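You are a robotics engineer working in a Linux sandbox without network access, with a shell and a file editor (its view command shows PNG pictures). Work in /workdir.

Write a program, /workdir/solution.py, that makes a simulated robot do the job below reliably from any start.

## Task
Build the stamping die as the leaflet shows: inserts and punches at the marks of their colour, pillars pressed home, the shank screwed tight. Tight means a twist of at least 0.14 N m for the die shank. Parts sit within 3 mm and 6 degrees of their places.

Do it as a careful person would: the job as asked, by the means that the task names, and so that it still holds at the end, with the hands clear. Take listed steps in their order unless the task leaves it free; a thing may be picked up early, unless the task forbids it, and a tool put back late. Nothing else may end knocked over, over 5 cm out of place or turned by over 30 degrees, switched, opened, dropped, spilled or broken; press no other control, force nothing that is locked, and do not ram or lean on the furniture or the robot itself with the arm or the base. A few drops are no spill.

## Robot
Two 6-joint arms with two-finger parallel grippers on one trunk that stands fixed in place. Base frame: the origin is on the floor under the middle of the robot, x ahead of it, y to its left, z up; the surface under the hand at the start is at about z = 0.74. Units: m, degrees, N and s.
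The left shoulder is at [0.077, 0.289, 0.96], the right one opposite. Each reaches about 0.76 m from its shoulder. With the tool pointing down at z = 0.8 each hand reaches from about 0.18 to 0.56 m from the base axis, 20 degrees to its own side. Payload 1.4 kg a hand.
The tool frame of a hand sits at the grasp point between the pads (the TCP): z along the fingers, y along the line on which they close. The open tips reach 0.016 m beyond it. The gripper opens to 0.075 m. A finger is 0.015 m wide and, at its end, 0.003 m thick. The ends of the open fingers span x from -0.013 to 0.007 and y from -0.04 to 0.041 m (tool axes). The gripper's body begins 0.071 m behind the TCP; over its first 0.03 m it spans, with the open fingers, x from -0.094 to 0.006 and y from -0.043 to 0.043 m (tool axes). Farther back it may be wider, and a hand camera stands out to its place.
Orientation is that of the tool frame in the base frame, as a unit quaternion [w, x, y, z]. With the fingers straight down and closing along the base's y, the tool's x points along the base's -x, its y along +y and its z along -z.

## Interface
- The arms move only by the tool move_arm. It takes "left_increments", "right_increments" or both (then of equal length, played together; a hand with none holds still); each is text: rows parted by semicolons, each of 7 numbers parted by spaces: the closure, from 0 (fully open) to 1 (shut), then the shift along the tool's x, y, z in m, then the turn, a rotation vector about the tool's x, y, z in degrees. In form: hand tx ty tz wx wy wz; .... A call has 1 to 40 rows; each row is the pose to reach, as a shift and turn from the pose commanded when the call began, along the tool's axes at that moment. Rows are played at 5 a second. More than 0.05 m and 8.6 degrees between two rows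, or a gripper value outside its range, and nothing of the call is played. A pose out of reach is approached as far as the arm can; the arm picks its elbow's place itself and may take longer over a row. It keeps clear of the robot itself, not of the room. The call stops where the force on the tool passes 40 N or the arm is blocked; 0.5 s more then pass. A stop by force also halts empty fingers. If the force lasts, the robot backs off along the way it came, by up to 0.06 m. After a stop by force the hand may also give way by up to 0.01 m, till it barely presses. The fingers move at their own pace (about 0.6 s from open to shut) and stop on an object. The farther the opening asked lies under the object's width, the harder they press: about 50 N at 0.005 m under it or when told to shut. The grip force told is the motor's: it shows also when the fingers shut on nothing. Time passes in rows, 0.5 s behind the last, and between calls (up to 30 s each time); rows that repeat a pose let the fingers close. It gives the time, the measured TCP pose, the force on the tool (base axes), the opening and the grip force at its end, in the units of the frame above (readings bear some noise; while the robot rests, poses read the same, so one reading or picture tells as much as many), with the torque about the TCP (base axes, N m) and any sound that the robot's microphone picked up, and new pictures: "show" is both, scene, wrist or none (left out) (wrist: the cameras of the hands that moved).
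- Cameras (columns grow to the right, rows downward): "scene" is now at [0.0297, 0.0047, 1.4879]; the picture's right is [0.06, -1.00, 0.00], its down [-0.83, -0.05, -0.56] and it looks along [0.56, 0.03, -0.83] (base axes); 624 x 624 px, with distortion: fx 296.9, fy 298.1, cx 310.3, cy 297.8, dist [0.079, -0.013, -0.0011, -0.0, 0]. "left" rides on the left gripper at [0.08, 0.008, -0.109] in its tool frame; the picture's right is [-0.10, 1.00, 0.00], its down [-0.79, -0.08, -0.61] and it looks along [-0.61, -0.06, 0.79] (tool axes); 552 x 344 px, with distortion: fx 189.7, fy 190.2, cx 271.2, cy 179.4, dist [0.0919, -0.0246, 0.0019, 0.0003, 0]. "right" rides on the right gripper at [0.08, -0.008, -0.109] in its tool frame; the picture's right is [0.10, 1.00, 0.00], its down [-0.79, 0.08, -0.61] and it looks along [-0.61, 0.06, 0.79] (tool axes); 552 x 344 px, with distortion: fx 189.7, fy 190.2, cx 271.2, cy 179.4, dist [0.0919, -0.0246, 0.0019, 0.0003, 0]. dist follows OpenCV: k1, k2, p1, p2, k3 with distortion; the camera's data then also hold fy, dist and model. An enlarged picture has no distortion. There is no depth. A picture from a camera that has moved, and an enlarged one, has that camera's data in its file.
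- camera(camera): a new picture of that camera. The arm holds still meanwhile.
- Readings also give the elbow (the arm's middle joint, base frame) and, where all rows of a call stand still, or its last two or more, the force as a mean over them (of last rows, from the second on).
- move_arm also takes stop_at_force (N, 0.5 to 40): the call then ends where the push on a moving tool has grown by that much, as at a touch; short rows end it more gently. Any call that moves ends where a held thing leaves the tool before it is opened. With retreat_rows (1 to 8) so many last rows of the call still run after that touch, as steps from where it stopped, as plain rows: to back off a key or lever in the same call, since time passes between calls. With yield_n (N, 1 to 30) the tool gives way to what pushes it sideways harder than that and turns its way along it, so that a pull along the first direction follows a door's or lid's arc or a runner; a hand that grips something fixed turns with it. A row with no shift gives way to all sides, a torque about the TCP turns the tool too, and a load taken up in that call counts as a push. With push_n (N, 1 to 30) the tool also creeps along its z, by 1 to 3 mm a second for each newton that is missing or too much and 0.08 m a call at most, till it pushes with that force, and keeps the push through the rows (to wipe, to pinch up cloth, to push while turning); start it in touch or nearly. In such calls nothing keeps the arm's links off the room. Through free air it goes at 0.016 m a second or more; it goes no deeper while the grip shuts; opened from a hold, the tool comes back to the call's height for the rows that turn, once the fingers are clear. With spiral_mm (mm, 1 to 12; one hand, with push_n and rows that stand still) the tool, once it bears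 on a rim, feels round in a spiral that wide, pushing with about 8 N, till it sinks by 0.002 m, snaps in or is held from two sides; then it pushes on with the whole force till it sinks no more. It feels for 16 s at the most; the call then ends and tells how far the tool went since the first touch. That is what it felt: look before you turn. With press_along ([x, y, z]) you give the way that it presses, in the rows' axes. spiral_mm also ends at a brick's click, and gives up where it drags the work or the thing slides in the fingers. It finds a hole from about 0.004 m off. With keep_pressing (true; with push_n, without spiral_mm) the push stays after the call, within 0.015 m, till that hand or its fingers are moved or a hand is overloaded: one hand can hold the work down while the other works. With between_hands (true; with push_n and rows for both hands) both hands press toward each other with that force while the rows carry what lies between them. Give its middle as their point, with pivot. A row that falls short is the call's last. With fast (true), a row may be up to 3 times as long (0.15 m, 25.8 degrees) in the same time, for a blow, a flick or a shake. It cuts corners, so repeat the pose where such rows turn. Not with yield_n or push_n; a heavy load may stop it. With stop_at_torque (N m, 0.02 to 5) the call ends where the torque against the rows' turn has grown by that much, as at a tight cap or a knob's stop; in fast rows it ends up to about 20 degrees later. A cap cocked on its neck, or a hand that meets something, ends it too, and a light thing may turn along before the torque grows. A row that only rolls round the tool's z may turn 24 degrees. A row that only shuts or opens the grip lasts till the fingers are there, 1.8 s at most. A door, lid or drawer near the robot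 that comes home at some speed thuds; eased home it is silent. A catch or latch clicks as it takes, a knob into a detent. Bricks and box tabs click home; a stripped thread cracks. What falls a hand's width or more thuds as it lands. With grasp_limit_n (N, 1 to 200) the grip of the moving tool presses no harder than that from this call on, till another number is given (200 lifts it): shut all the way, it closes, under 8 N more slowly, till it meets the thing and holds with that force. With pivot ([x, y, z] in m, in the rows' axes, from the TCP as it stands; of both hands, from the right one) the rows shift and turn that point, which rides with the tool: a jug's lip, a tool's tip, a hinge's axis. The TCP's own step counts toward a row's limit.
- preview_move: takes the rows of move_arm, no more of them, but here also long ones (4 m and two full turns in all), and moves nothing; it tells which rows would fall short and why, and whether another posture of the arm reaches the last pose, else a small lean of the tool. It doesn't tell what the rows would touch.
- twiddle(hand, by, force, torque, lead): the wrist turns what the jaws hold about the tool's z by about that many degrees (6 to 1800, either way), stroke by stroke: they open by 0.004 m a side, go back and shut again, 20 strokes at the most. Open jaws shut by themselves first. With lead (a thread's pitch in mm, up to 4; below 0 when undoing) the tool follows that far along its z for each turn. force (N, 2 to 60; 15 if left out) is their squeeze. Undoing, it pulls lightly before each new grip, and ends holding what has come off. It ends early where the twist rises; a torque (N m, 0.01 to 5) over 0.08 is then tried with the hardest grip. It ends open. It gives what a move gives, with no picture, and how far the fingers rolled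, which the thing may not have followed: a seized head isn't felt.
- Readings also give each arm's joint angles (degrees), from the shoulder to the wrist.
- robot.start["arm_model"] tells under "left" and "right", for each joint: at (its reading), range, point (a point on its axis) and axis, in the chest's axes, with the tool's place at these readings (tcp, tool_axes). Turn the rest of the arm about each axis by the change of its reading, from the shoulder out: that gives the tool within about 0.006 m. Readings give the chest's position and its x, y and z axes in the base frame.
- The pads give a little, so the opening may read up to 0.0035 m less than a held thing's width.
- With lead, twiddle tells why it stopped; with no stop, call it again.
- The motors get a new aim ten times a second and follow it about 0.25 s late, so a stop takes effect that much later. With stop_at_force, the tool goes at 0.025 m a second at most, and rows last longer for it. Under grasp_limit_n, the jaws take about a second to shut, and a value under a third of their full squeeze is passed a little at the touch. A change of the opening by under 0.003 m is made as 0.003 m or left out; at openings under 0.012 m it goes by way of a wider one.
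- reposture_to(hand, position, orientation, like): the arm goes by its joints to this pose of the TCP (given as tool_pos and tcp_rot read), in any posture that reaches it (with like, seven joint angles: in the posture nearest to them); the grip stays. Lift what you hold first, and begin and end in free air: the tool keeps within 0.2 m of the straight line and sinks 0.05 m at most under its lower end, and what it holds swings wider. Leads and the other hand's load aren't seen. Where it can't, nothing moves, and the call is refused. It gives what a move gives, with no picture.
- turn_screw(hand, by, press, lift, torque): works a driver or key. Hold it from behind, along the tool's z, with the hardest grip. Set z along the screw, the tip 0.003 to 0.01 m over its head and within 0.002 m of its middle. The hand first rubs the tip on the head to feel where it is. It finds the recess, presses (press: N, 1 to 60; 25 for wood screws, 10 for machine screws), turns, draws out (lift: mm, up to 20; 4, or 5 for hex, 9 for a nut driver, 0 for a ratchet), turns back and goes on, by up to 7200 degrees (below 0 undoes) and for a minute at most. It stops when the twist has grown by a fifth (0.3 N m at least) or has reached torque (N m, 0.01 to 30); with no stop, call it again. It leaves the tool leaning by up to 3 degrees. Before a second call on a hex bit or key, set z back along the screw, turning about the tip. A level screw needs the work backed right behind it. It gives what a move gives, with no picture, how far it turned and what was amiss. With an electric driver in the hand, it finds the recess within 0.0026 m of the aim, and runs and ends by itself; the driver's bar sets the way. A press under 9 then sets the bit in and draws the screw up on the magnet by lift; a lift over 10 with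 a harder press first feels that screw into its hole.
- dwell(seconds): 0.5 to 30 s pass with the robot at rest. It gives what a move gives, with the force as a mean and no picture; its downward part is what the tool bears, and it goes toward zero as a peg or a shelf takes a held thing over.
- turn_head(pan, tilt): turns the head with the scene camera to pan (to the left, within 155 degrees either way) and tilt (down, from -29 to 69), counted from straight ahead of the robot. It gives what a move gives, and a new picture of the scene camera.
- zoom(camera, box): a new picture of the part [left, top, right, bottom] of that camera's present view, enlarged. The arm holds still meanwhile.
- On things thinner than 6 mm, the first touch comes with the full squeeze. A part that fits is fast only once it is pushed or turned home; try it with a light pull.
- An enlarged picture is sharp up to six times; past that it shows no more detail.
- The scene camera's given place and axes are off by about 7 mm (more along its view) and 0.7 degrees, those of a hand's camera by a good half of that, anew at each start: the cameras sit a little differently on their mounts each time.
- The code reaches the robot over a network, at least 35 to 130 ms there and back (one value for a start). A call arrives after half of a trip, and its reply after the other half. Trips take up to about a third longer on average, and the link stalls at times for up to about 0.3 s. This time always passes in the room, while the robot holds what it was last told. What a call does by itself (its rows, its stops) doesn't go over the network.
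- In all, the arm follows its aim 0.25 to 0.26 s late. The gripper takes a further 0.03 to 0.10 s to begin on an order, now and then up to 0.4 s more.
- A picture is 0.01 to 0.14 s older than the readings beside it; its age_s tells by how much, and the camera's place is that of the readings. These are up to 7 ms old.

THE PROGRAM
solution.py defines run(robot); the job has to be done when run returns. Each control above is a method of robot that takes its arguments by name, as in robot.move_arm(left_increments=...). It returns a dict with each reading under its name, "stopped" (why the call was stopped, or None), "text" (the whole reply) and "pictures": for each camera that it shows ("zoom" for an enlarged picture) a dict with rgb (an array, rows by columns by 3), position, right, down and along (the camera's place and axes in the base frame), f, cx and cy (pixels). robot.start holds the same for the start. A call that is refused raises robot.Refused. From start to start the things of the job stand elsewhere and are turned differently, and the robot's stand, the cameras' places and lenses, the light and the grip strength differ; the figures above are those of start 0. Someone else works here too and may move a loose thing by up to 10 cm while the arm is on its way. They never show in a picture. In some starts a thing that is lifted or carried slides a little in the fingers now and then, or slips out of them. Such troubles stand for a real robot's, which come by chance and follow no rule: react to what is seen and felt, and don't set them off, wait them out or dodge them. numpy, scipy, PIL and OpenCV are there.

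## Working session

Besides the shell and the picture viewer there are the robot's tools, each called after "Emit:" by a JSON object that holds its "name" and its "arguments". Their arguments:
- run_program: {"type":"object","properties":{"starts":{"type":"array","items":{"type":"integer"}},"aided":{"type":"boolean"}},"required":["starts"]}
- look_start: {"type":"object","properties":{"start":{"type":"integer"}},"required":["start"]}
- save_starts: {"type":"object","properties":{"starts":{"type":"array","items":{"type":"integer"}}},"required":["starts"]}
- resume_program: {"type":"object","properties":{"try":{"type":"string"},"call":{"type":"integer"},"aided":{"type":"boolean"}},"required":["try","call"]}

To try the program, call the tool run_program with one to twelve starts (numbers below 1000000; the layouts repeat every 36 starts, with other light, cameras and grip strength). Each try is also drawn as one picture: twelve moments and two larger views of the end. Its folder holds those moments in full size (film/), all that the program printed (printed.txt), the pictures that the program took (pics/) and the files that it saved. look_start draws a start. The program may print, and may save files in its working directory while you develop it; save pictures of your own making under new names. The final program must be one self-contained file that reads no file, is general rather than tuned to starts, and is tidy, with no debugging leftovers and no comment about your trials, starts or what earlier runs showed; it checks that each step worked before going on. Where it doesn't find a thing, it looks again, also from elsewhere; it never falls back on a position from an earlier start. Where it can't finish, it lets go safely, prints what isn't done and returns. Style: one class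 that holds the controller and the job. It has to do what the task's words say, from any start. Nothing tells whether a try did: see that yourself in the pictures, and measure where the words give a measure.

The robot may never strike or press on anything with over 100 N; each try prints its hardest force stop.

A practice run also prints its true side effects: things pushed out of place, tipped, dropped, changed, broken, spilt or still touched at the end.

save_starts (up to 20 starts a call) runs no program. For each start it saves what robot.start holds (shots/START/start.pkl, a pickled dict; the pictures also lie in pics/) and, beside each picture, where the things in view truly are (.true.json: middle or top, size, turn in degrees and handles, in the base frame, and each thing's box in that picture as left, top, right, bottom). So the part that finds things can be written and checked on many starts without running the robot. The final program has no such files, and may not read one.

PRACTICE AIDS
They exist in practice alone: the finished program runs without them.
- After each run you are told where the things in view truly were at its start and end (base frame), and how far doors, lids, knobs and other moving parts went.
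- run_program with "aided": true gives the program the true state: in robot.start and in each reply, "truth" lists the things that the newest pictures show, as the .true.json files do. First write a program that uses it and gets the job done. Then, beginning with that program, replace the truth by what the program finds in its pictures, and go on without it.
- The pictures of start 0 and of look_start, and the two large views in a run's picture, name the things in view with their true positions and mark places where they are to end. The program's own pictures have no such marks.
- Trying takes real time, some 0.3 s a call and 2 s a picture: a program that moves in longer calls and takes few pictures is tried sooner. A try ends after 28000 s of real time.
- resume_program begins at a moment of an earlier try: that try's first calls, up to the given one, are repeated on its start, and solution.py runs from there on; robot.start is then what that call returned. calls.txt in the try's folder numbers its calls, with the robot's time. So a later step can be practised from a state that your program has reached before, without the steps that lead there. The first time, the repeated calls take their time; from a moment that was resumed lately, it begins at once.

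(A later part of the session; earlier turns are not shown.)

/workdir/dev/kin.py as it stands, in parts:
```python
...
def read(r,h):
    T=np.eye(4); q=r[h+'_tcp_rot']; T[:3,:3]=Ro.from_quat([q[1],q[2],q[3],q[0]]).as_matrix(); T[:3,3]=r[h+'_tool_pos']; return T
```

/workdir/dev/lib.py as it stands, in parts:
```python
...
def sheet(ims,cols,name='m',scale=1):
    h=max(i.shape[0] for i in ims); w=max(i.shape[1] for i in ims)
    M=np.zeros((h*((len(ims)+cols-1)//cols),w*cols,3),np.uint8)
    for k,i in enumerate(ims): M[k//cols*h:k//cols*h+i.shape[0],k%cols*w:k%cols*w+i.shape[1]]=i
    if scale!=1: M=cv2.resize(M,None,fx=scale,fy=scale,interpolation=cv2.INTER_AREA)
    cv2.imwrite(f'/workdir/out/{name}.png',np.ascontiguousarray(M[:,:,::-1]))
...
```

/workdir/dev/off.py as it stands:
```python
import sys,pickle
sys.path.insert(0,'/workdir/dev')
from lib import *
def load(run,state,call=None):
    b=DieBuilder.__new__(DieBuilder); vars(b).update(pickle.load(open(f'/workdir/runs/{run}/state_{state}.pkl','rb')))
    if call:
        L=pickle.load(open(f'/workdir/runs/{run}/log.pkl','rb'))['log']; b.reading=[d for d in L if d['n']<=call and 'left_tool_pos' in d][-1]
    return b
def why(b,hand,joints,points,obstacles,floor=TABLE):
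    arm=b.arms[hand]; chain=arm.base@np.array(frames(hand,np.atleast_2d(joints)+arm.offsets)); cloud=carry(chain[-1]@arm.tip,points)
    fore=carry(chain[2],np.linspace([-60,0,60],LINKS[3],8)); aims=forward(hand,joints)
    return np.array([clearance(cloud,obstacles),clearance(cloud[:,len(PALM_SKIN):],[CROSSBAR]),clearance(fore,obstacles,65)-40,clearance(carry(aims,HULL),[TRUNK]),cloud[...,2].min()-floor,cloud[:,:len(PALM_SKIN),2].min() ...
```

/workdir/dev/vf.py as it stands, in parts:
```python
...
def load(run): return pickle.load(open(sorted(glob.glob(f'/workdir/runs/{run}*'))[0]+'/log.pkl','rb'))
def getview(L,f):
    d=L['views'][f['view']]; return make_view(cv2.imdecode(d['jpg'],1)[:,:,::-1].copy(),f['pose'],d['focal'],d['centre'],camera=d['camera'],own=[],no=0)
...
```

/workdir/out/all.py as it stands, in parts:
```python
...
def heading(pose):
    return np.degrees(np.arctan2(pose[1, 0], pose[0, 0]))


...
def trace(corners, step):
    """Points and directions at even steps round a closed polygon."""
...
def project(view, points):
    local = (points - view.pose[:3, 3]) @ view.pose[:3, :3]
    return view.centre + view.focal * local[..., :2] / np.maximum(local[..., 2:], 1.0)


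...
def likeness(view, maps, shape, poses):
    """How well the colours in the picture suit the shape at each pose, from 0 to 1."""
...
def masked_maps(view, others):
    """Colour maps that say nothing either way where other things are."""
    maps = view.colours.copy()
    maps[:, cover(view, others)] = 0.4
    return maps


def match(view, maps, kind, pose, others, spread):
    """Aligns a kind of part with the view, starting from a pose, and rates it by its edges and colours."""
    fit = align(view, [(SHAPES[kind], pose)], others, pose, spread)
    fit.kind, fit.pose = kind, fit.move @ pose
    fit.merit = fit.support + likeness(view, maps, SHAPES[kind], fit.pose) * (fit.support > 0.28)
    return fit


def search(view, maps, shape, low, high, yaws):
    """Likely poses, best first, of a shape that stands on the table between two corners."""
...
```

Emit:
{"name": "run_program", "arguments": {"starts": [43,38,42,45,49,50,51,52,53]}}

```text
start 43: the program ran to its end; ended at 1345 s after 743 calls; force stops 0; side effects: none; picture: runs/047_start43/film.png
truly, at the start (base frame, m): die shoe middle [0.319, 0.215, 0.752], turned -49.0 degrees; strip guide middle [0.498, 0.561, 0.754], turned -124.0 degrees; die spring middle [0.332, -0.081, 0.756], turned -116.0 degrees; bronze bush middle [0.465, 0.237, 0.751], turned 89.0 degrees; strip guide middle [0.519, 0.263, 0.754], turned 86.0 degrees; die spring middle [0.263, 0.039, 0.756], turned 179.0 degrees; bronze bush middle [0.246, -0.067, 0.751], turned -58.0 degrees; pilot insert middle [0.331, -0.137, 0.752], turned -13.0 degrees; pilot punch middle [0.49, -0.132, 0.778], turned -90.0 degrees; slot insert middle [0.43, 0.018, 0.752], turned 83.0 degrees; slot punch middle [0.49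, -0.049, 0.779], turned -90.0 degrees; form insert middle [0.435, -0.205, 0.752], turned -34.0 degrees; form punch middle [0.49, -0.174, 0.778], turned -90.0 degrees; parting insert middle [0.348, 0.012, 0.752], turned 116.0 degrees; parting punch middle [0.49, -0.09, 0.778], turned -90.0 degrees; stripper plate middle [0.312, 0.493, 0.745], turned -82.0 degrees
truly, at the end (base frame, m): die shoe middle [0.303, 0.039, 0.752], turned -50.0 degrees; strip guide middle [0.32, 0.054, 0.762], turned 130.0 degrees; die spring middle [0.26, 0.09, 0.802], turned -57.0 degrees; bronze bush middle [0.345, -0.012, 0.829], turned 49.0 degrees; strip guide middle [0.286, 0.025, 0.762], turned -50.0 degrees; die spring middle [0.345, -0.011, 0.802], turned -141.0 degrees; bronze bush middle [0.26, 0.09, 0.829], turned -44.0 degrees; pilot insert middle [0.278, 0.069, 0.76], turned 130.0 degrees; pilot punch middle [0.278, 0.069, 0.81], turned -51.0 degrees; slot insert middle [0.294, 0.049, 0.76], turned 130.0 degrees; slot punch middle [0.294, 0.049, 0.81], turned -51.0 degrees; form insert middle [0.311, 0.029, 0.76], turned 131.0 degrees; form punch middle [0.311, 0.029, 0.81], turned -51.0 degrees; parting insert middle [0.327, 0.009, 0.76], turned -50.0 degrees; parting punch middle [0.328, 0.008, 0.81], turned -51.0 degrees; stripper plate middle [0.303, 0.039, 0.781], turned 130.0 degrees
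Trouble: the fingers missed the red insert.
The die is built.
[743 t1345 f475] real 874 cpu 64

start 38: the program ran to its end; ended at 1253 s after 693 calls; force stops 0; side effects: none; picture: runs/047_start38/film.png
truly, at the start (base frame, m): die shoe middle [0.394, -0.091, 0.752], turned -152.0 degrees; strip guide middle [0.367, 0.328, 0.754], turned 21.0 degrees; die spring middle [0.212, -0.097, 0.756], turned 116.0 degrees; bronze bush middle [0.534, -0.489, 0.751], turned -148.0 degrees; strip guide middle [0.517, 0.379, 0.754], turned 35.0 degrees; die spring middle [0.186, -0.377, 0.756], turned 72.0 degrees; bronze bush middle [0.361, -0.235, 0.751], turned -85.0 degrees; pilot insert middle [0.29, -0.342, 0.752], turned 110.0 degrees; pilot punch middle [0.44, -0.382, 0.778], turned -90.0 degrees; slot insert middle [0.174, -0.193, 0.752], turned -74.0 degrees; slot punch middle [0.44, -0.299, 0.779], turned -90.0 degrees; form insert middle [0.291, -0.29, 0.752], turned -144.0 degrees; form punch middle [0.44, -0.424, 0.778], turned -90.0 degrees; parting insert middle [0.236, -0.314, 0.752], turned 97.0 degrees; parting punch middle [0.44, -0.34, 0.778], turned -90.0 degrees; stripper plate middle [0.214, 0.161, 0.745], turned 72.0 degrees
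truly, at the end (base frame, m): die shoe middle [0.353, -0.042, 0.752], turned -152.0 degrees; strip guide middle [0.343, -0.022, 0.762], turned 28.0 degrees; die spring middle [0.411, -0.011, 0.802], turned -62.0 degrees; bronze bush middle [0.295, -0.072, 0.829], turned 178.0 degrees; strip guide middle [0.363, -0.061, 0.762], turned 28.0 degrees; bronze bush middle [0.412, -0.011, 0.829], turned -50.0 degrees; pilot insert middle [0.387, -0.023, 0.76], turned -152.0 degrees; pilot punch middle [0.388, -0.023, 0.81], turned 27.0 degrees; slot insert middle [0.365, -0.035, 0.76], turned -152.0 degrees; slot punch middle [0.365, -0.035, 0.81], turned -153.0 degrees; form insert middle [0.341, -0.047, 0.76], turned -152.0 degrees; form punch middle [0.342, -0.047, 0.81], turned 28.0 degrees; parting insert middle [0.318, -0.06, 0.76], turned -152.0 degrees; parting punch middle [0.319, -0.06, 0.81], turned 27.0 degrees; stripper plate middle [0.353, -0.041, 0.781], turned 28.0 degrees; punch plate middle [0.353, -0.042, 0.827], turned 28.0 degrees
The die is built.
[693 t1253 f443] real 924 cpu 117

start 42: the program ran to its end; ended at 1327 s after 761 calls; force stops 0; side effects: none; picture: runs/047_start42/film.png
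truly, at the start (base frame, m): die shoe middle [0.323, 0.212, 0.752], turned 124.0 degrees; strip guide middle [0.663, 0.499, 0.754], turned -124.0 degrees; die spring middle [0.225, 0.073, 0.756], turned 98.0 degrees; bronze bush middle [0.344, -0.06, 0.751], turned 9.0 degrees; strip guide middle [0.525, 0.143, 0.754], turned -78.0 degrees; die spring middle [0.3, -0.275, 0.756], turned -36.0 degrees; bronze bush middle [0.453, -0.352, 0.751], turned 92.0 degrees; pilot insert middle [0.304, -0.172, 0.752], turned 87.0 degrees; pilot punch middle [0.49, -0.182, 0.778], turned -90.0 degrees; slot insert middle [0.469, 0.117, 0.752], turned 146.0 degrees; slot punch middle [0.49, -0.099, 0.779], turned -90.0 degrees; form insert middle [0.366, -0.11, 0.752], turned -13.0 degrees; form punch middle [0.49, -0.224, 0.778], turned -90.0 degrees; parting insert middle [0.399, -0.013, 0.752], turned -139.0 degrees; parting punch middle [0.49, -0.14, 0.778], turned -90.0 degrees; stripper plate middle [0.249, 0.487, 0.745], turned -86.0 degrees
truly, at the end (base frame, m): die shoe middle [0.301, 0.044, 0.752], turned 123.0 degrees; strip guide middle [0.282, 0.032, 0.762], turned 123.0 degrees; die spring middle [0.338, -0.011, 0.802], turned 78.0 degrees; bronze bush middle [0.337, -0.012, 0.829], turned 92.0 degrees; strip guide middle [0.319, 0.056, 0.762], turned -57.0 degrees; bronze bush middle [0.264, 0.098, 0.829], turned -48.0 degrees; pilot insert middle [0.322, 0.011, 0.76], turned 123.0 degrees; pilot punch middle [0.323, 0.01, 0.81], turned -57.0 degrees; slot insert middle [0.308, 0.033, 0.76], turned 123.0 degrees; slot punch middle [0.308, 0.032, 0.81], turned -57.0 degrees; form insert middle [0.294, 0.055, 0.76], turned 124.0 degrees; form punch middle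 [0.294, 0.054, 0.81], turned -57.0 degrees; parting insert middle [0.279, 0.076, 0.76], turned -57.0 degrees; parting punch middle [0.279, 0.076, 0.81], turned -57.0 degrees; stripper plate middle [0.301, 0.043, 0.781], turned 124.0 degrees; punch plate middle [0.301, 0.043, 0.827], turned 123.0 degrees
Trouble: stopped in row 4 (right hand): the held thing left the tool; the commanded pose is now the measured one.
The die is built.
[761 t1327 f441] real 937 cpu 63

start 45: the program ran to its end; ended at 1321 s after 752 calls; force stops 1, the hardest at 40 N; side effects: none; picture: runs/047_start45/film.png
truly, at the start (base frame, m): die shoe middle [0.467, 0.092, 0.752], turned -25.0 degrees; strip guide middle [0.528, 0.246, 0.754], turned 155.0 degrees; die spring middle [0.558, -0.068, 0.756], turned -116.0 degrees; bronze bush middle [0.655, -0.161, 0.751], turned -22.0 degrees; strip guide middle [0.221, 0.194, 0.754], turned 121.0 degrees; die spring middle [0.28, -0.109, 0.756], turned -15.0 degrees; bronze bush middle [0.386, -0.076, 0.751], turned 126.0 degrees; pilot insert middle [0.41, -0.244, 0.752], turned 45.0 degrees; pilot punch middle [0.49, -0.232, 0.778], turned -90.0 degrees; slot insert middle [0.323, 0.031, 0.752], turned 160.0 degrees; slot punch middle [0.49, -0.149, 0.779], turned -90.0 degrees; form insert middle [0.233, -0.151, 0.752], turned -117.0 degrees; form punch middle [0.49, -0.274, 0.778], turned -90.0 degrees; parting insert middle [0.402, -0.186, 0.752], turned 120.0 degrees; parting punch middle [0.49, -0.19, 0.778], turned -90.0 degrees; stripper plate middle [0.235, 0.359, 0.745], turned -83.0 degrees
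truly, at the end (base frame, m): die shoe middle [0.329, 0.02, 0.752], turned -24.0 degrees; strip guide middle [0.338, 0.04, 0.762], turned 156.0 degrees; die spring middle [0.389, -0.007, 0.802], turned -105.0 degrees; bronze bush middle [0.389, -0.008, 0.829], turned 1.0 degrees; strip guide middle [0.32, 0.0, 0.762], turned 156.0 degrees; die spring middle [0.269, 0.047, 0.802], turned -26.0 degrees; bronze bush middle [0.269, 0.047, 0.829], turned 167.0 degrees; pilot insert middle [0.294, 0.036, 0.76], turned -24.0 degrees; pilot punch middle [0.293, 0.036, 0.81], turned 156.0 degrees; slot insert middle [0.317, 0.025, 0.76], turned 155.0 degrees; slot punch middle [0.317, 0.025, 0.81], turned 156.0 degrees; form insert middle [0.341, 0.014, 0.76], turned 157.0 degrees; form punch middle [0.341, 0.014, 0.81], turned -24.0 degrees; parting insert middle [0.365, 0.004, 0.76], turned 156.0 degrees; parting punch middle [0.365, 0.003, 0.81], turned 156.0 degrees; stripper plate middle [0.329, 0.02, 0.781], turned -24.0 degrees
Trouble: stopped in row 1 (right hand): the force on the tool passed its limit at 40 N (the readings are from after the stop); the commanded pose is now the measured one.
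Trouble: stopped in row 24 (left hand): the held thing left the tool; the commanded pose is now the measured one.
Trouble: stopped in row 10 (left hand): the held thing left the tool; the commanded pose is now the measured one.
The die is built.
[752 t1321 f464] real 889 cpu 64

start 49: the program ran to its end; ended at 1462 s after 510 calls; force stops 0; side effects: none; picture: runs/047_start49/film.png
truly, at the start (base frame, m): die shoe middle [0.246, 0.145, 0.752], turned 79.0 degrees; strip guide middle [0.35, 0.532, 0.754], turned -169.0 degrees; die spring middle [0.49, 0.165, 0.756], turned 51.0 degrees; bronze bush middle [0.552, -0.33, 0.751], turned -15.0 degrees; strip guide middle [0.551, 0.548, 0.754], turned -7.0 degrees; die spring middle [0.27, -0.198, 0.756], turned 118.0 degrees; bronze bush middle [0.411, 0.065, 0.751], turned -147.0 degrees; pilot insert middle [0.281, -0.134, 0.752], turned -40.0 degrees; pilot punch middle [0.49, -0.182, 0.778], turned -90.0 degrees; slot insert middle [0.337, -0.081, 0.752], turned 33.0 degrees; slot punch middle [0.49, -0.099, 0.779], turned -90.0 degrees; form insert middle [0.379, -0.233, 0.752], turned -6.0 degrees; form punch middle [0.49, -0.224, 0.778], turned -90.0 degrees; parting insert middle [0.313, 0.005, 0.752], turned 35.0 degrees; parting punch middle [0.49, -0.14, 0.778], turned -90.0 degrees; stripper plate middle [0.455, 0.288, 0.745], turned -16.0 degrees
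truly, at the end (base frame, m): die shoe middle [0.279, 0.07, 0.752], turned 79.0 degrees; strip guide middle [0.418, 0.295, 0.764], turned 138.0 degrees; die spring middle [0.49, 0.165, 0.756], turned 51.0 degrees; bronze bush middle [0.552, -0.33, 0.751], turned -15.0 degrees; strip guide middle [0.301, 0.065, 0.762], turned -101.0 degrees; die spring middle [0.27, -0.198, 0.756], turned 118.0 degrees; bronze bush middle [0.411, 0.065, 0.751], turned -147.0 degrees; pilot insert middle [0.272, 0.031, 0.76], turned 79.0 degrees; pilot punch middle [0.49, -0.182, 0.778], turned -90.0 degrees; slot insert middle [0.277, 0.057, 0.76], turned 79.0 degrees; slot punch middle [0.49, -0.099, 0.779], turned -90.0 degrees; form insert middle [0.282, 0.082, 0.76], turned 78.0 degrees; form punch middle [0.49, -0.224, 0.778], turned -90.0 degrees; parting insert middle [0.287, 0.108, 0.76], turned 79.0 degrees; parting punch middle [0.49, -0.14, 0.778], turned -90.0 degrees; stripper plate middle [0.455, 0.288, 0.745], turned -16.0 degrees
Trouble: the shoe or the rack is not to be seen.
Trouble: the shoe or the rack is not to be seen.
Trouble: the shoe or the rack is not to be seen.
Trouble: the shoe or the rack is not to be seen.
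Trouble: stopped in row 21 (left hand): the held thing left the tool; the commanded pose is now the measured one.
Trouble: no guide is to be found.
Trouble: no guide is to be found.
Trouble: no guide is to be found.
Trouble: no guide is to be found.
Trouble: no guide is to be found.
Trouble: no guide is to be found.
Trouble: no guide is to be found.
Trouble: no guide is to be found.
Not done: guide, pillar, pillar, stripper, spring, spring, bush, bush, holder, red punch, yellow punch, blue punch, grey punch, top plate, shank, tightening the shank
[510 t1462 f1818] real 804 cpu 248

start 50: the program ran to its end; ended at 1264 s after 680 calls; force stops 0; side effects: none; picture: runs/047_start50/film.png
truly, at the start (base frame, m): die shoe middle [0.386, 0.113, 0.752], turned -85.0 degrees; strip guide middle [0.509, 0.393, 0.754], turned -106.0 degrees; die spring middle [0.344, -0.35, 0.756], turned 68.0 degrees; bronze bush middle [0.231, 0.127, 0.751], turned 178.0 degrees; strip guide middle [0.672, 0.428, 0.754], turned 151.0 degrees; die spring middle [0.229, -0.369, 0.756], turned -14.0 degrees; bronze bush middle [0.337, -0.086, 0.751], turned 78.0 degrees; pilot insert middle [0.397, -0.212, 0.752], turned 116.0 degrees; pilot punch middle [0.49, -0.232, 0.778], turned -90.0 degrees; slot insert middle [0.285, 0.003, 0.752], turned 56.0 degrees; slot punch middle [0.49, -0.149, 0.779], turned -90.0 degrees; form insert middle [0.248, -0.248, 0.752], turned 146.0 degrees; form punch middle [0.49, -0.274, 0.778], turned -90.0 degrees; parting insert middle [0.269, -0.109, 0.752], turned -6.0 degrees; parting punch middle [0.49, -0.19, 0.778], turned -90.0 degrees; stripper plate middle [0.262, 0.422, 0.745], turned -100.0 degrees
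truly, at the end (base frame, m): die shoe middle [0.342, 0.029, 0.752], turned -85.0 degrees; strip guide middle [0.32, 0.027, 0.762], turned 95.0 degrees; bronze bush middle [0.337, 0.095, 0.829], turned -138.0 degrees; bronze bush middle [0.347, -0.037, 0.829], turned 60.0 degrees; pilot insert middle [0.339, 0.068, 0.76], turned -85.0 degrees; pilot punch middle [0.339, 0.068, 0.81], turned -85.0 degrees; slot insert middle [0.341, 0.042, 0.76], turned -87.0 degrees; slot punch middle [0.341, 0.042, 0.81], turned -85.0 degrees; form punch middle [0.343, 0.016, 0.81], turned -86.0 degrees; parting insert middle [0.346, -0.01, 0.76], turned -85.0 degrees; parting punch middle [0.345, -0.01, 0.81], turned -86.0 degrees; stripper plate middle [0.342, 0.029, 0.781], turned 95.0 degrees; punch plate middle [0.341, 0.029, 0.827], turned -85.0 degrees; top plate middle [0.342, 0.029, 0.851], turned -86.0 degrees; guide pillar middle [0.337, 0.095, 0.806], turned -85.0 degrees; guide pillar middle [0.348, -0.037, 0.806], turned -70.0 degrees
Trouble: the bush is not where it was.
The die is built.
[680 t1264 f452] real 833 cpu 63

start 51: the program ran to its end; ended at 1382 s after 748 calls; force stops 0; side effects: none; picture: runs/047_start51/film.png
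truly, at the start (base frame, m): die shoe middle [0.491, 0.165, 0.752], turned 173.0 degrees; strip guide middle [0.626, 0.481, 0.754], turned -167.0 degrees; die spring middle [0.573, -0.047, 0.756], turned -122.0 degrees; bronze bush middle [0.395, -0.106, 0.751], turned 148.0 degrees; strip guide middle [0.4, 0.058, 0.754], turned -158.0 degrees; die spring middle [0.339, -0.214, 0.756], turned 106.0 degrees; bronze bush middle [0.654, -0.246, 0.751], turned -17.0 degrees; pilot insert middle [0.332, -0.108, 0.752], turned -100.0 degrees; pilot punch middle [0.54, -0.282, 0.778], turned -90.0 degrees; slot insert middle [0.475, -0.053, 0.752], turned -20.0 degrees; slot punch middle [0.54, -0.199, 0.779], turned -90.0 degrees; form insert middle [0.44, -0.196, 0.752], turned 151.0 degrees; form punch middle [0.54, -0.324, 0.778], turned -90.0 degrees; parting insert middle [0.459, -0.103, 0.752], turned -136.0 degrees; parting punch middle [0.54, -0.24, 0.778], turned -90.0 degrees; stripper plate middle [0.306, 0.373, 0.745], turned -68.0 degrees
truly, at the end (base frame, m): die shoe middle [0.348, 0.006, 0.752], turned 173.0 degrees; strip guide middle [0.345, -0.016, 0.762], turned 173.0 degrees; die spring middle [0.282, 0.014, 0.802], turned -91.0 degrees; bronze bush middle [0.413, -0.002, 0.829], turned 160.0 degrees; strip guide middle [0.35, 0.028, 0.762], turned 173.0 degrees; die spring middle [0.412, -0.002, 0.802], turned 125.0 degrees; bronze bush middle [0.282, 0.013, 0.829], turned 21.0 degrees; pilot insert middle [0.386, 0.001, 0.76], turned 173.0 degrees; pilot punch middle [0.385, 0.0, 0.81], turned 173.0 degrees; slot insert middle [0.361, 0.004, 0.76], turned -7.0 degrees; slot punch middle [0.36, 0.003, 0.81], turned 174.0 degrees; form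 insert middle [0.335, 0.007, 0.76], turned 175.0 degrees; form punch middle [0.334, 0.007, 0.81], turned -7.0 degrees; parting insert middle [0.309, 0.011, 0.76], turned 173.0 degrees; parting punch middle [0.308, 0.01, 0.81], turned 173.0 degrees; stripper plate middle [0.347, 0.005, 0.781], turned -7.0 degrees
Trouble: the yellow insert is not where it was.
Trouble: stopped in row 5 (left hand): the held thing left the tool; the commanded pose is now the measured one.
Trouble: stopped in row 6 (left hand): the held thing left the tool; the commanded pose is now the measured one.
The die is built.
[748 t1382 f558] real 943 cpu 77

start 52: the program ran to its end; ended at 1299 s after 729 calls; force stops 0; side effects: none; picture: runs/047_start52/film.png
truly, at the start (base frame, m): die shoe middle [0.399, 0.07, 0.752], turned 127.0 degrees; strip guide middle [0.284, 0.217, 0.754], turned 165.0 degrees; die spring middle [0.342, -0.238, 0.756], turned 62.0 degrees; bronze bush middle [0.6, -0.462, 0.751], turned -26.0 degrees; strip guide middle [0.599, 0.368, 0.754], turned -69.0 degrees; die spring middle [0.266, -0.189, 0.756], turned -105.0 degrees; bronze bush middle [0.695, -0.319, 0.751], turned 46.0 degrees; pilot insert middle [0.465, -0.222, 0.752], turned -46.0 degrees; pilot punch middle [0.54, -0.282, 0.778], turned -90.0 degrees; slot insert middle [0.565, -0.043, 0.752], turned -105.0 degrees; slot punch middle [0.54, -0.199, 0.779], turned -90.0 degrees; form insert middle [0.465, -0.31, 0.752], turned 119.0 degrees; form punch middle [0.54, -0.324, 0.778], turned -90.0 degrees; parting insert middle [0.373, -0.176, 0.752], turned 87.0 degrees; parting punch middle [0.54, -0.24, 0.778], turned -90.0 degrees; stripper plate middle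 [0.405, 0.424, 0.745], turned 94.0 degrees
truly, at the end (base frame, m): die shoe middle [0.348, 0.006, 0.752], turned 126.0 degrees; strip guide middle [0.365, 0.02, 0.762], turned 126.0 degrees; die spring middle [0.308, 0.058, 0.802], turned 104.0 degrees; bronze bush middle [0.308, 0.059, 0.829], turned 37.0 degrees; strip guide middle [0.33, -0.007, 0.762], turned 127.0 degrees; die spring middle [0.386, -0.047, 0.802], turned -100.0 degrees; bronze bush middle [0.387, -0.047, 0.829], turned 12.0 degrees; pilot insert middle [0.37, -0.025, 0.76], turned 126.0 degrees; pilot punch middle [0.371, -0.025, 0.81], turned -54.0 degrees; slot punch middle [0.355, -0.004, 0.81], turned -54.0 degrees; form insert middle [0.34, 0.017, 0.76], turned -54.0 degrees; form punch middle [0.34, 0.016, 0.81], turned 127.0 degrees; parting insert middle [0.325, 0.037, 0.76], turned 127.0 degrees; parting punch middle [0.324, 0.037, 0.81], turned -54.0 degrees; stripper plate middle [0.347, 0.006, 0.781], turned -54.0 degrees; punch plate middle [0.347, 0.007, 0.827], turned -54.0 degrees
The die is built.
[729 t1300 f409] real 906 cpu 63

start 53: the program ran to its end; ended at 1338 s after 770 calls; force stops 0; side effects: none; picture: runs/047_start53/film.png
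truly, at the start (base frame, m): die shoe middle [0.515, 0.146, 0.752], turned 15.0 degrees; strip guide middle [0.495, 0.312, 0.754], turned -129.0 degrees; die spring middle [0.365, -0.25, 0.756], turned -107.0 degrees; bronze bush middle [0.723, -0.072, 0.751], turned -72.0 degrees; strip guide middle [0.377, 0.146, 0.754], turned 83.0 degrees; die spring middle [0.276, -0.124, 0.756], turned 117.0 degrees; bronze bush middle [0.712, 0.049, 0.751], turned -124.0 degrees; pilot insert middle [0.404, -0.074, 0.752], turned 107.0 degrees; pilot punch middle [0.54, -0.132, 0.778], turned -90.0 degrees; slot insert middle [0.306, 0.019, 0.752], turned -28.0 degrees; slot punch middle [0.54, -0.049, 0.779], turned -90.0 degrees; form insert middle [0.448, -0.178, 0.752], turned -77.0 degrees; form punch middle [0.54, -0.174, 0.778], turned -90.0 degrees; parting insert middle [0.389, 0.021, 0.752], turned 29.0 degrees; parting punch middle [0.54, -0.09, 0.778], turned -90.0 degrees; stripper plate middle [0.376, 0.397, 0.745], turned -112.0 degrees
truly, at the end (base frame, m): die shoe middle [0.353, 0.061, 0.752], turned 15.0 degrees; strip guide middle [0.347, 0.082, 0.762], turned -165.0 degrees; die spring middle [0.416, 0.078, 0.802], turned -73.0 degrees; strip guide middle [0.358, 0.039, 0.762], turned -165.0 degrees; die spring middle [0.288, 0.043, 0.802], turned 142.0 degrees; bronze bush middle [0.289, 0.043, 0.829], turned -169.0 degrees; pilot insert middle [0.315, 0.05, 0.76], turned 15.0 degrees; pilot punch middle [0.315, 0.05, 0.81], turned -165.0 degrees; slot insert middle [0.34, 0.057, 0.76], turned 15.0 degrees; form insert middle [0.366, 0.064, 0.76], turned -164.0 degrees; form punch middle [0.365, 0.064, 0.81], turned -164.0 degrees; parting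 insert middle [0.391, 0.071, 0.76], turned 15.0 degrees; stripper plate middle [0.353, 0.061, 0.781], turned -165.0 degrees; punch plate middle [0.352, 0.061, 0.827], turned -165.0 degrees; top plate middle [0.353, 0.061, 0.851], turned 15.0 degrees; guide pillar middle [0.289, 0.043, 0.806], turned -59.0 degrees
Trouble: the yellow insert is not where it was.
The die is built.
[770 t1338 f503] real 876 cpu 73
```

```bash
cd /workdir; dev/sm 047 150 14 | sed 's/; the commanded pose.*//' | cut -c1-160
```

```text
== 047_start38 The die is built. [693 t1253 f443] real 924 cpu 117 
[8 t20 f67] overlook ['yellow insert'] ['pillar', 'pillar', 'red punch', 'yellow punch', 'blue punch', 'grey punch', 'shank']
[42 t124 f199] overlook ['spring', 'yellow insert'] ['pillar', 'pillar', 'red punch', 'yellow punch', 'blue punch', 'grey punch', 'shank']
[85 t202 f235] twist_for yellow insert -15
[252 t463 f311] twist_for stripper None
[270 t533 f321] tow stripper [224. 165.]
== 047_start42 The die is built. [761 t1327 f441] real 937 cpu 63 
[414 t760 f348] TEXT move_arm stopped in row 4 (right hand): the held thing left the tool
[605 t1078 f426] enter top plate left [ 2. 1.5 -0.2]
== 047_start43 The die is built. [743 t1345 f475] real 874 cpu 64 
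[127 t303 f233] !! grasp the fingers missed the red insert
== 047_start45 The die is built. [752 t1321 f464] real 889 cpu 64 
[305 t583 f317] TEXT move_arm stops so far: 1, the hardest at 40 N | stopped in row 1 (right hand): the force on the tool passed its limit at 40 N (th
[306 t584 f317] TEXT reposture_to stops so far: 1, the hardest at 40 N
[307 t584 f317] TEXT move_arm stops so far: 1, the hardest at 40 N
[308 t585 f317] TEXT move_arm stops so far: 1, the hardest at 40 N
[309 t586 f317] TEXT move_arm stops so far: 1, the hardest at 40 N
[310 t588 f317] TEXT move_arm stops so far: 1, the hardest at 40 N
[311 t593 f317] TEXT move_arm stops so far: 1, the hardest at 40 N
[315 t598 f331] TEXT move_arm stops so far: 1, the hardest at 40 N
[316 t605 f331] TEXT move_arm stops so far: 1, the hardest at 40 N
[317 t611 f331] TEXT move_arm stops so far: 1, the hardest at 40 N
[319 t614 f340] TEXT move_arm stops so far: 1, the hardest at 40 N
[320 t616 f340] TEXT move_arm stops so far: 1, the hardest at 40 N
[321 t617 f340] TEXT move_arm stops so far: 1, the hardest at 40 N
[322 t618 f340] TEXT move_arm stops so far: 1, the hardest at 40 N
== 047_start49 Not done: guide, pillar, pillar, stripper, spring, spring, bush, bush, holder, red punch, yellow punch, blue punch, grey punch, top plate, shank,
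[8 t19 f63] !! overlook the shoe or the rack is not to be seen
[12 t29 f213] !! overlook the shoe or the rack is not to be seen
[16 t53 f364] !! overlook the shoe or the rack is not to be seen
[20 t78 f517] !! overlook the shoe or the rack is not to be seen
[189 t468 f991] TEXT move_arm stopped in row 21 (left hand): the held thing left the tool
[198 t485 f1020] review ['guide'] [] [ 0.7 -0.2 -3.1 0.2 -0.3 0.4] s0.71 29
[255 t643 f1080] seek ['guide'] 28
[261 t653 f1108] review ['guide'] [] [ 0.4 -0.9 -2.8 0.3 -0.3 0.3] s0.70 28
[291 t758 f1188] seek ['guide'] 80
[297 t768 f1216] review ['guide'] [] [ 0.4 -0.9 -2.7 0.3 -0.2 -0. ] s0.70 28
[327 t872 f1288] seek ['guide'] 72
[333 t883 f1316] review ['guide'] [] [ 0.4 -0.9 -2.8 0.3 -0.3 0. ] s0.70 28
[363 t988 f1388] seek ['guide'] 72
[369 t998 f1416] review ['guide'] [] [ 0.4 -0.9 -2.8 0.3 -0.3 0. ] s0.70 28
== 047_start50 The die is built. [680 t1264 f452] real 833 cpu 63 
[44 t130 f191] !! find_closely the bush is not where it was
== 047_start51 The die is built. [748 t1382 f558] real 943 cpu 77 
[96 t246 f225] !! find_closely the yellow insert is not where it was
[179 t391 f303] TEXT move_arm stopped in row 5 (left hand): the held thing left the tool
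[238 t510 f376] TEXT move_arm stopped in row 6 (left hand): the held thing left the tool
== 047_start52 The die is built. [729 t1300 f409] real 906 cpu 63 
[162 t339 f237] enter blue insert right [ 2. 1.5 -0.4]
[527 t955 f379] enter blue punch right [-3.4 -0. -0.4]
== 047_start53 The die is built. [770 t1338 f503] real 876 cpu 73 
[60 t161 f198] !! find_closely the yellow insert is not where it was
[450 t799 f426] twist_for holder None
[466 t836 f438] tow holder [567. 644.]
```

```bash
cd /workdir; n=$(grep -m1 "passed its limit" runs/047_start45/trace.txt | sed -E 's/^\[([0-9]+).*/\1/'); ALL=1 dev/tg 047_start45 $((n-12)) $((n+6)) 170 | cut -d' ' -f1,4-; python3 dev/vf.py 047_start49 l 0 30 | cut -c1-130
```

```text
[293 see_die [ 1.1 0.3 -1. 0.2 0.2 -0. ] s0.82
[293 seated stripper True [-0.1 0. 0.6 0. 0. 0.1] s0.59 [ 0. 0.1 -7.2 0.4 -0.1 0.1] s0.59 [ 0.1 0. -17.1 0.3 -0.2 0.1] s0.60
[293 == STEP fit_part 8 True fail 0
[296 travel [-0. 1.2 -0.9] 
[298 travel [ 0.8 -0.4 -1.1] 
[299 find_closely spring [ 280.3 -108.7 740.7] [0.89, 0.9, 0.89, 0.9, 0.9]
[301 glide [-0.7 1.2 1.1] 55.3
[302 glide [-0.4 -0.9 0.5] 33.8
[303 grasp spring w 24.4
[304 glide [ 1.3 -0.2 1.2] 46.4
[304 take spring right cost 0.02 tilt 5 open 44
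[305 TEXT move_arm stops so far: 1, the hardest at 40 N | stopped in row 1 (right hand): the force on the tool passed its limit at 40 N (the readings are from 
[305 !! play stopped in row 1 (right hand): the force on the tool passed its limit at 40 N (the readings are from after the stop); the commanded pose is now th
[306 TEXT reposture_to stops so far: 1, the hardest at 40 N
[306 regain right False
[307 TEXT move_arm stops so far: 1, the hardest at 40 N
[307 lean [0. 0. 0.] [ 278.6 -108.5 787.6] [-0.6, -0.7, 0.2]
[308 TEXT move_arm stops so far: 1, the hardest at 40 N
[309 TEXT move_arm stops so far: 1, the hardest at 40 N
[309 glide [-0.6 1. 0.2] C 67.8
[310 TEXT move_arm stops so far: 1, the hardest at 40 N
[311 TEXT move_arm stops so far: 1, the hardest at 40 N
[311 travel [ 0.2 -0.5 1.2] 
[311 free_hands
0 call 8 scene match leaflet 1 0.75 [-0.94  1.99 -3.26  0.22  0.02 -0.08]
1 call 8 scene match leaflet 1 0.75 [-0.9   2.99 -3.46  0.24  0.03 -0.05]
2 call 8 scene match leaflet 1 0.73 [ 2.97 -3.72 -8.8  -0.46  0.48 -0.59]
3 call 8 scene match leaflet 1 0.75 [-0.74  2.24 -3.02  0.19  0.04 -0.08]
4 call 8 scene match rack 1 0.63 [ 0.15  4.    7.47 -0.06  0.09 -0.86]
5 call 8 scene match rack 1 0.63 [ 0.24  2.93  6.74 -0.05  0.05  0.25]
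6 call 8 scene match rack 1 0.63 [-0.19  2.62  6.32 -0.05  0.03  0.24]
7 call 8 scene match rack 1 0.63 [ 0.37  2.27  6.31 -0.05  0.04  0.15]
8 call 8 scene match shoe 1 0.21 [ 0.54  0.94  0.81 -1.31 -0.06  1.07]
9 call 8 scene match shoe 1 0.22 [-0.64  3.52  9.09 -0.25 -0.06 -0.08]
10 call 8 scene match shoe 1 0.2 [ 0.23  3.4   9.75 -0.11 -0.02  0.13]
11 call 8 scene match shoe 1 0.22 [ 2.78  2.11 10.78 -0.15  0.02 -0.22]
12 call 8 scene match stripper 1 0.83 [-2.36 -2.89 -4.63  0.21 -1.14  0.62]
13 call 8 scene match stripper 1 0.82 [ 2.25  2.58 -4.77 -0.2   1.09  1.1 ]
14 call 8 scene match stripper 1 0.82 [-2.28 -3.   -4.51  0.23 -1.13 -0.04]
15 call 8 scene match top plate 1 0.84 [ 2.33 -1.26 -6.06  0.44  0.66 -0.17]
16 call 8 scene match top plate 1 0.84 [ 2.05 -1.79 -5.95  0.44  0.68  0.28]
17 call 8 scene match top plate 1 0.83 [ 2.52 -1.58 -5.84  0.44  0.69 -0.45]
18 call 8 scene match top plate 1 0.84 [ 2.43 -1.74 -5.72  0.46  0.7  -0.41]
19 call 8 scene match holder 1 0.82 [ 3.54 -3.86 -7.87  0.9   0.58 -0.09]
20 call 8 scene match holder 1 0.82 [ 3.46 -3.97 -7.91  0.9   0.6  -0.04]
21 call 8 scene match holder 1 0.82 [ 3.42 -3.71 -8.02  0.9   0.59  0.11]
22 call 8 scene match holder 1 0.82 [ 2.26 -4.41 -8.05  0.88  0.55  0.52]
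23 call 8 scene match guide 1 0.55 [-0.53  1.18  0.27  0.04  0.32 -1.32]
24 call 8 scene match guide 1 0.54 [-1.22  1.78  0.26  0.03  0.33 -1.27]
25 call 8 scene match guide 1 0.55 [-0.93  1.25 -0.39  0.05  0.28 -0.48]
26 call 8 scene match guide 1 0.54 [-0.44  1.28  0.41  0.04  0.33 -0.61]
27 call 8 scene match guide 1 0.53 [ 1.04  1.17 -0.58  0.14  0.64  0.46]
28 call 8 scene match guide 1 0.53 [ 0.96  1.18 -0.66  0.13  0.62  0.5 ]
29 call 8 scene match guide 1 0.53 [ 0.19  1.01 -0.33  0.14  0.32  0.2 ]
```

```bash
cd /workdir; sed -i 's/-v -E "heard: snap$|stops so far: \[0-9\]+$|/-v -E "heard: snap$|stops so far: [0-9]+(, the hardest at [0-9]+ N)?$|/' dev/sm; python3 - <<'E'
import pickle
L=pickle.load(open('/workdir/runs/047_start45/log.pkl','rb'))['log']
for d in L:
    if d['n'] in(304,305,306): print(d['n'],d['text'][:900].replace('\n',' | ')[:700], str(d['args'])[:330],'\n')
E
python3 dev/vf.py 047_start49 8 9 8r 1019
```

```text
304 time_s: 583.0 | left_tool_pos: [0.1282, 0.5871, 1.0024] | left_tcp_rot: [0.006, -0.398, 0.917, 0.002] | left_contact_force: [-0.2, -1.0, -0.2] | left_torque: [-0.01, -0.03, 0.0] | left_opening: 0.0747 | left_gripper_force: 0.1 | left_joint angles: [-73.1, 13.3, 0.0, 84.5, 81.6, 89.6, -26.2] | left_elbow: [0.0829, 0.377, 1.2171] | right_tool_pos: [0.2804, -0.1081, 0.7876] | right_tcp_rot: [0.037, -0.388, 0.92, 0.041] | right_contact_force: [-0.9, -0.4, -1.3] | right_torque: [0.02, -0.01, 0.0] | right_opening: 0.0244 | right_gripper_force: 58.5 | right_joint angles: [40.1, 23.8, 0.0, 122.4, 28.2, 86.8, -5.5] | right_elbow: [0.1569, -0.218, 1.201] | right joints allow a turn about the tool's z  {'right_increments': '1.000000 -0.004952 0.000202 -0.007463 -0.065904 -0.995027 -0.113144;1.000000 -0.005543 0.000406 -0.013603 -0.066634 -1.021270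 -0.113109;1.000000 -0.005907 0.000512 -0.016771 -0.067523 -1.047513 -0.113069'} 

305 time_s: 583.7 | left_tool_pos: [0.1285, 0.5872, 1.0024] | left_tcp_rot: [0.006, -0.397, 0.918, 0.003] | left_contact_force: [-0.5, -0.1, -1.1] | left_torque: [-0.01, -0.04, -0.02] | left_opening: 0.0747 | left_gripper_force: 0.0 | left_joint angles: [-73.0, 13.3, 0.0, 84.5, 81.6, 89.6, -26.2] | left_elbow: [0.084, 0.3769, 1.217] | right_tool_pos: [0.2788, -0.1081, 0.7892] | right_tcp_rot: [0.035, -0.389, 0.92, 0.04] | right_contact_force: [0.0, 0.0, -0.1] | right_torque: [-0.01, 0.0, -0.04] | right_opening: 0.0 | right_gripper_force: 45.1 | right_joint angles: [40.3, 23.6, 0.0, 122.3, 28.8, 86.8, -5.4] | right_elbow: [0.156, -0.2189, 1.202] | right joints allow a turn about the tool's z of:  {'right_increments': '1.000000 -0.002181 -0.000579 -0.007789 -0.130031 -0.060702 0.102954;1.000000 -0.003818 -0.000387 -0.015996 -0.129311 -0.062950 0.102803;1.000000 -0.005531 -0.000104 -0.026450 -0.128425 -0.065581 0.102624;1.000000 -0.007152 0.000325 -0.040025 -0.127322 -0.068628 0.102414;1.000000 -0.008263 0.000969 -0.057326 

306 time_s: 584.5 | left_tool_pos: [0.1285, 0.5871, 1.0024] | left_tcp_rot: [0.006, -0.397, 0.918, 0.002] | left_contact_force: [-0.1, 0.1, -0.7] | left_torque: [0.03, 0.0, -0.02] | left_opening: 0.0747 | left_gripper_force: 0.0 | left_joint angles: [-73.0, 13.3, 0.0, 84.5, 81.6, 89.6, -26.2] | left_elbow: [0.084, 0.3769, 1.217] | right_tool_pos: [0.279, -0.1084, 0.7893] | right_tcp_rot: [0.035, -0.389, 0.92, 0.04] | right_contact_force: [0.3, 0.3, 0.7] | right_torque: [0.02, 0.02, -0.02] | right_opening: 0.0 | right_gripper_force: 44.9 | right_joint angles: [40.2, 23.6, 0.0, 122.3, 28.8, 86.8, -5.4] | right_elbow: [0.156, -0.2189, 1.202] | chest position: [-0.0001, -0.0002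, 0.9601] | chest axes {'hand': 'right', 'position': [np.float64(0.2788), np.float64(-0.1081), np.float64(0.7892)], 'orientation': [np.float64(0.03499044891099305), np.float64(-0.3888938464678941), np.float64(0.9197489428032457), np.float64(0.03998908446970633)]} 
```

View /workdir/out/m.png

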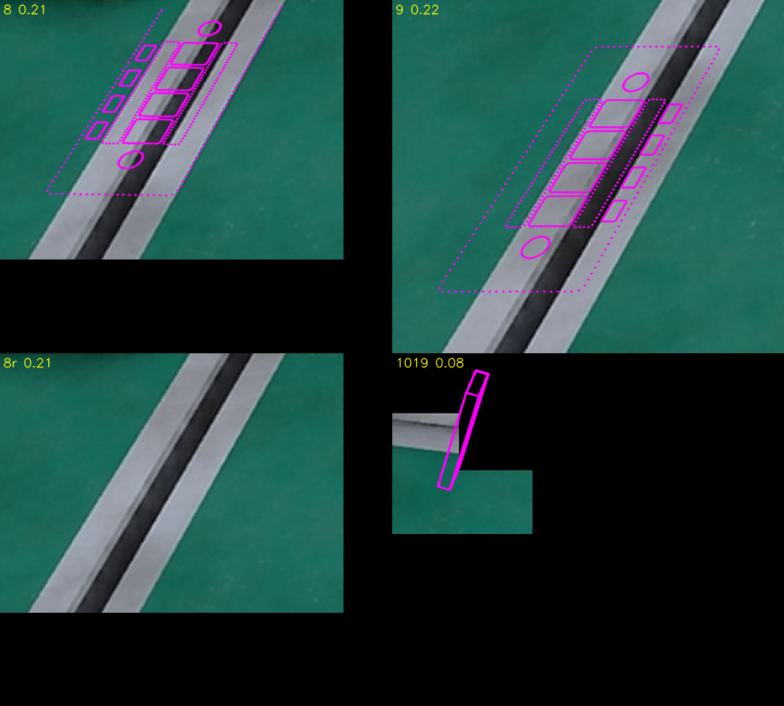

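```bash
cd /workdir/dev; cat > sv.py <<'E'
from vf import *
L=load('047_start49'); f=L['fits'][8]; v=getview(L,f)
P=at(246,145,740,yaw=79); c=project(v,P[None,:3,3])[0].astype(int)
sl=np.s_[max(c[1]-130,0):c[1]+130,c[0]-220:c[0]+220]
ims=[cv2.resize(v.rgb[sl],None,fx=2,fy=2)]+[cv2.resize(np.repeat((v.colours[k][sl]*255).astype(np.uint8)[...,None],3,2),None,fx=2,fy=2) for k in(0,4,5)]
sheet(ims,2,scale=.8)
maps=masked_maps(v,f['others'])
print([(round(s,2),p[:2,3].round(),round(heading(p))) for s,p in search(v,maps,SHAPES['shoe'],*BENCH,HEADINGS['shoe'])])
print(likeness(v,maps,SHAPES['shoe'],P))
E
python3 sv.py
```

```text
[(np.float64(0.7), array([311., 756.]), -1), (np.float64(0.7), array([621., 756.]), -1), (np.float64(0.7), array([396., 753.]), 0), (np.float64(0.7), array([480., 753.]), 0), (np.float64(0.7), array([374., 753.]), 180), (np.float64(0.69), array([522., 739.]), -180), (np.float64(0.69), array([569., 739.]), 1), (np.float64(0.69), array([526., 739.]), -179), (np.float64(0.69), array([558., 739.]), -180), (np.float64(0.69), array([529., 739.]), 0), (np.float64(0.69), array([528., 739.]), -180), (np.float64(0.68), array([431., 739.]), 180)]
0.4325769984353954
```

View /workdir/out/m.png

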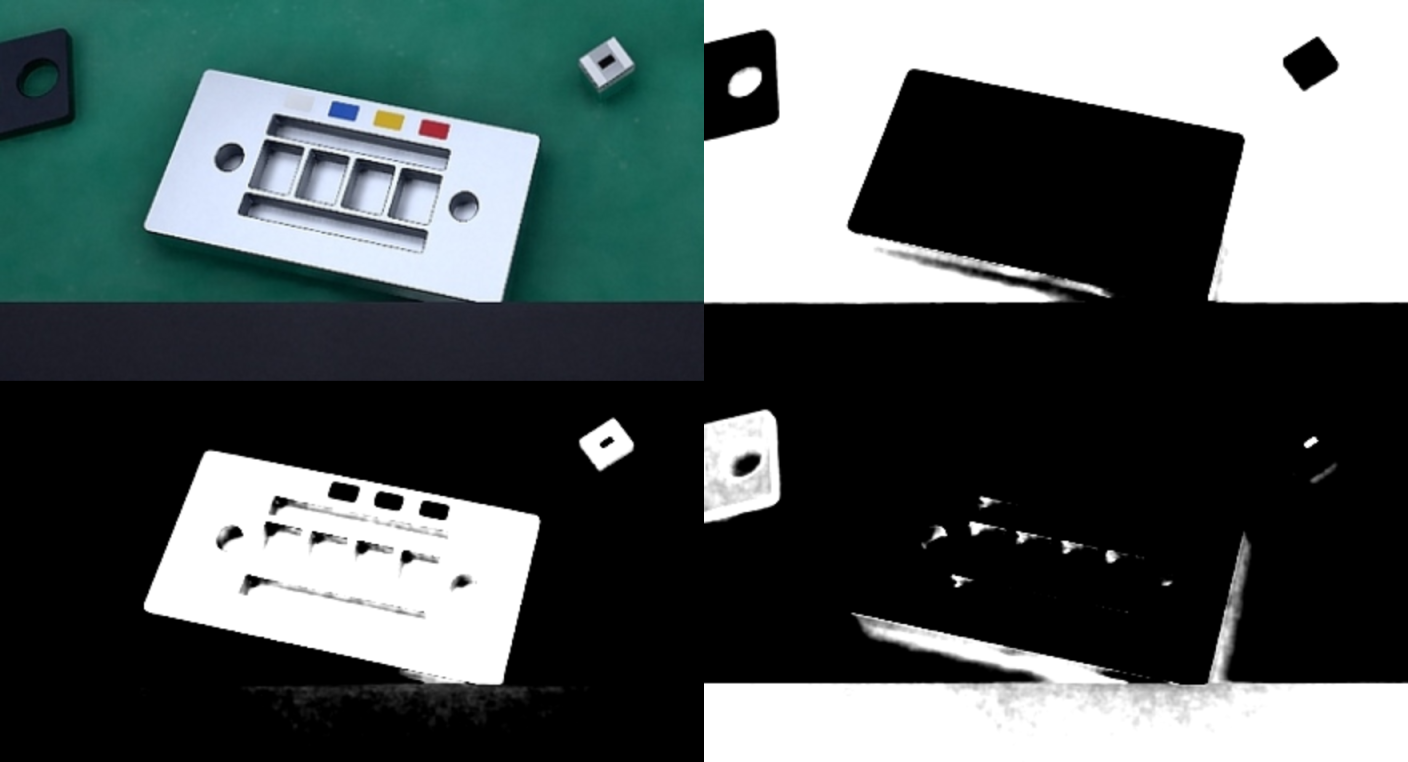

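```bash
cd /workdir/dev; cat > sl.py <<'E'
from off import *
import re,os
for d in sorted(glob.glob('/workdir/runs/0[34]*')):
    if not os.path.exists(d+'/trace.txt') or not os.path.exists(d+'/log.pkl'): continue
    T=open(d+'/trace.txt').read().split('\n')
    if not any('left the tool' in l or 'passed its limit' in l for l in T): continue
    try: L={x['n']:x for x in pickle.load(open(d+'/log.pkl','rb'))['log']}
    except Exception: continue
    last=None
    for k,l in enumerate(T):
        m=re.match(r'\[(\d+) .*?\] grasp (.*) w',l)
        if m: last=(int(m[1]),m[2])
        m=re.match(r'\[(\d+) .*?\] TEXT.*\((left|right) hand\): the (held thing left|force on the tool passed)',l)
        if m and last:
            n=int(m[1]); h=m[2]; p=np.array(L[n][h+'_tool_pos'])*1000; q=np.array(L[last[0]][h+'_tool_pos'])*1000
            rv=next((re.sub(r'np.float64|array| +',' ',x)[:110] for x in T[k:k+40] if '] review' in x),'')
            print(d.split('/')[-1],n,last[1],'at',p.round(),'carried',round(norm(p-q)),rv.split('review')[-1].split(' s0')[0][:70])
E
python3 sl.py | cut -c1-170
```

```text
032_start4 356 stripper at [386. 115. 843.] carried 96  [] [-0.5 -1.4 -2.1 0. 0.1 0.1]
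032_start4 508 holder at [330. 129. 891.] carried 228  [] [-0.4 -1.9 -1.4 0.2 0.2 0.1]
034_start17 82 grey insert at [404.  38. 832.] carried 62  [] [-0. -0. 0.1 -0.1 -0. 0. ]
034_start4 81 red insert at [ 284. -263.  825.] carried 59  [] [-0.5 -0. -1.7 -0. 0. 0.1]
034_start4 101 red insert at [373. -68. 812.] carried 230  ['red insert'] [-0.6 -0.2 -1.7 -0. 0. -0. ]
034_start9 327 spring at [ 282. -108.  851.] carried 78  [] [-0.3 -0.3 0. 0.1 -0.2 0. ]
044_start17 130 red insert at [309.  62. 795.] carried 157  [] [] [ 0. -0.4 1.2 -0.1 -0.1 0.2]
044_start39 340 stripper at [367.   4. 902.] carried 294  ['stripper'] [] [ 1.8 0.4 1.4 -0.4 -0.1 0.2]
044_start39 598 top plate at [463. 463. 885.] carried 128  [] [] [-0.4 -1.1 -0.1 0.3 -0.3 -0.1]
044_start4 294 stripper at [228. 305. 820.] carried 63  [] [] [ 0.1 -1.2 -1.9 0.1 0.1 0.2]
044_start9 108 red insert at [ 408. -227.  825.] carried 57  ['yellow insert'] [('red insert on its side',  ([ 435., -273.]))] [-0
044_start9 257 guide at [224. 185. 822.] carried 46  ['guide'] [] [-1.1 0.9 1.6 -0.2 0.1 -0.3]
044_start9 525 holder at [361. 492. 795.] carried 59  [] [] [ 0.2 -0.3 2.1 -0. -0.1 -0.5]
045_start17 220 guide at [454. 220. 831.] carried 58  [] [] [-0. -0.1 2.4 -0.1 0.1 0.1]
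045_start17 433 bush at [496. 158. 798.] carried 235  [] [] [-0.4 0. 0.9 -0.1 0. -0. ]
045_start17 562 red punch at [ 541. -128.  862.] carried 45  ['red punch'] [] [-0.8 -0.8 2.9 0.1 0.3 0.1]
045_start17 583 red punch at [ 542. -131.  869.] carried 50  [] [('red punch on its face',  ([591., -87.]))] [-1.3 0.1 2.9 0.1 0.3
045_start40 530 spring at [ 394. -234.  839.] carried 66  [] [] [ 0.1 -1.6 -1.9 -0.1 -0.1 0. ]
045_start46 50 bush at [282. -38. 787.] carried 87  [] [] [-0. -0. -0. 0.2 -0.1 0. ]
047_start42 414 bush at [ 455. -354.  811.] carried 47  [] [] [ 1.5 0.1 1.3 -0.1 0.3 -0.1]
047_start45 305 spring at [ 279. -108.  789.] carried 15  [] [] [ 0.4 -0.4 -0.9 0.1 -0.1 0.1]
047_start45 436 holder at [398. 148. 891.] carried 404  [] [] [ 1.1 0. -0.8 0. 0. -0.2]
047_start45 568 top plate at [388. 184. 838.] carried 139  [] [] [ 1.1 1. -2.3 0.4 -0.3 -0.1]
047_start49 189 guide at [409. 250. 829.] carried 297  ['guide'] [] [ 0.7 -0.2 -3.1 0.2 -0.3 0.4]
047_start51 179 guide at [419. 494. 831.] carried 57  [] [('guide on its side',  ([408., 485.]))] [ 2.7 -4.5 4.4 0.1 0. 0.2
047_start51 238 guide at [418. 490. 832.] carried 59  [] [] [ 1.8 0.2 4.4 0. 0. -0. ]
```

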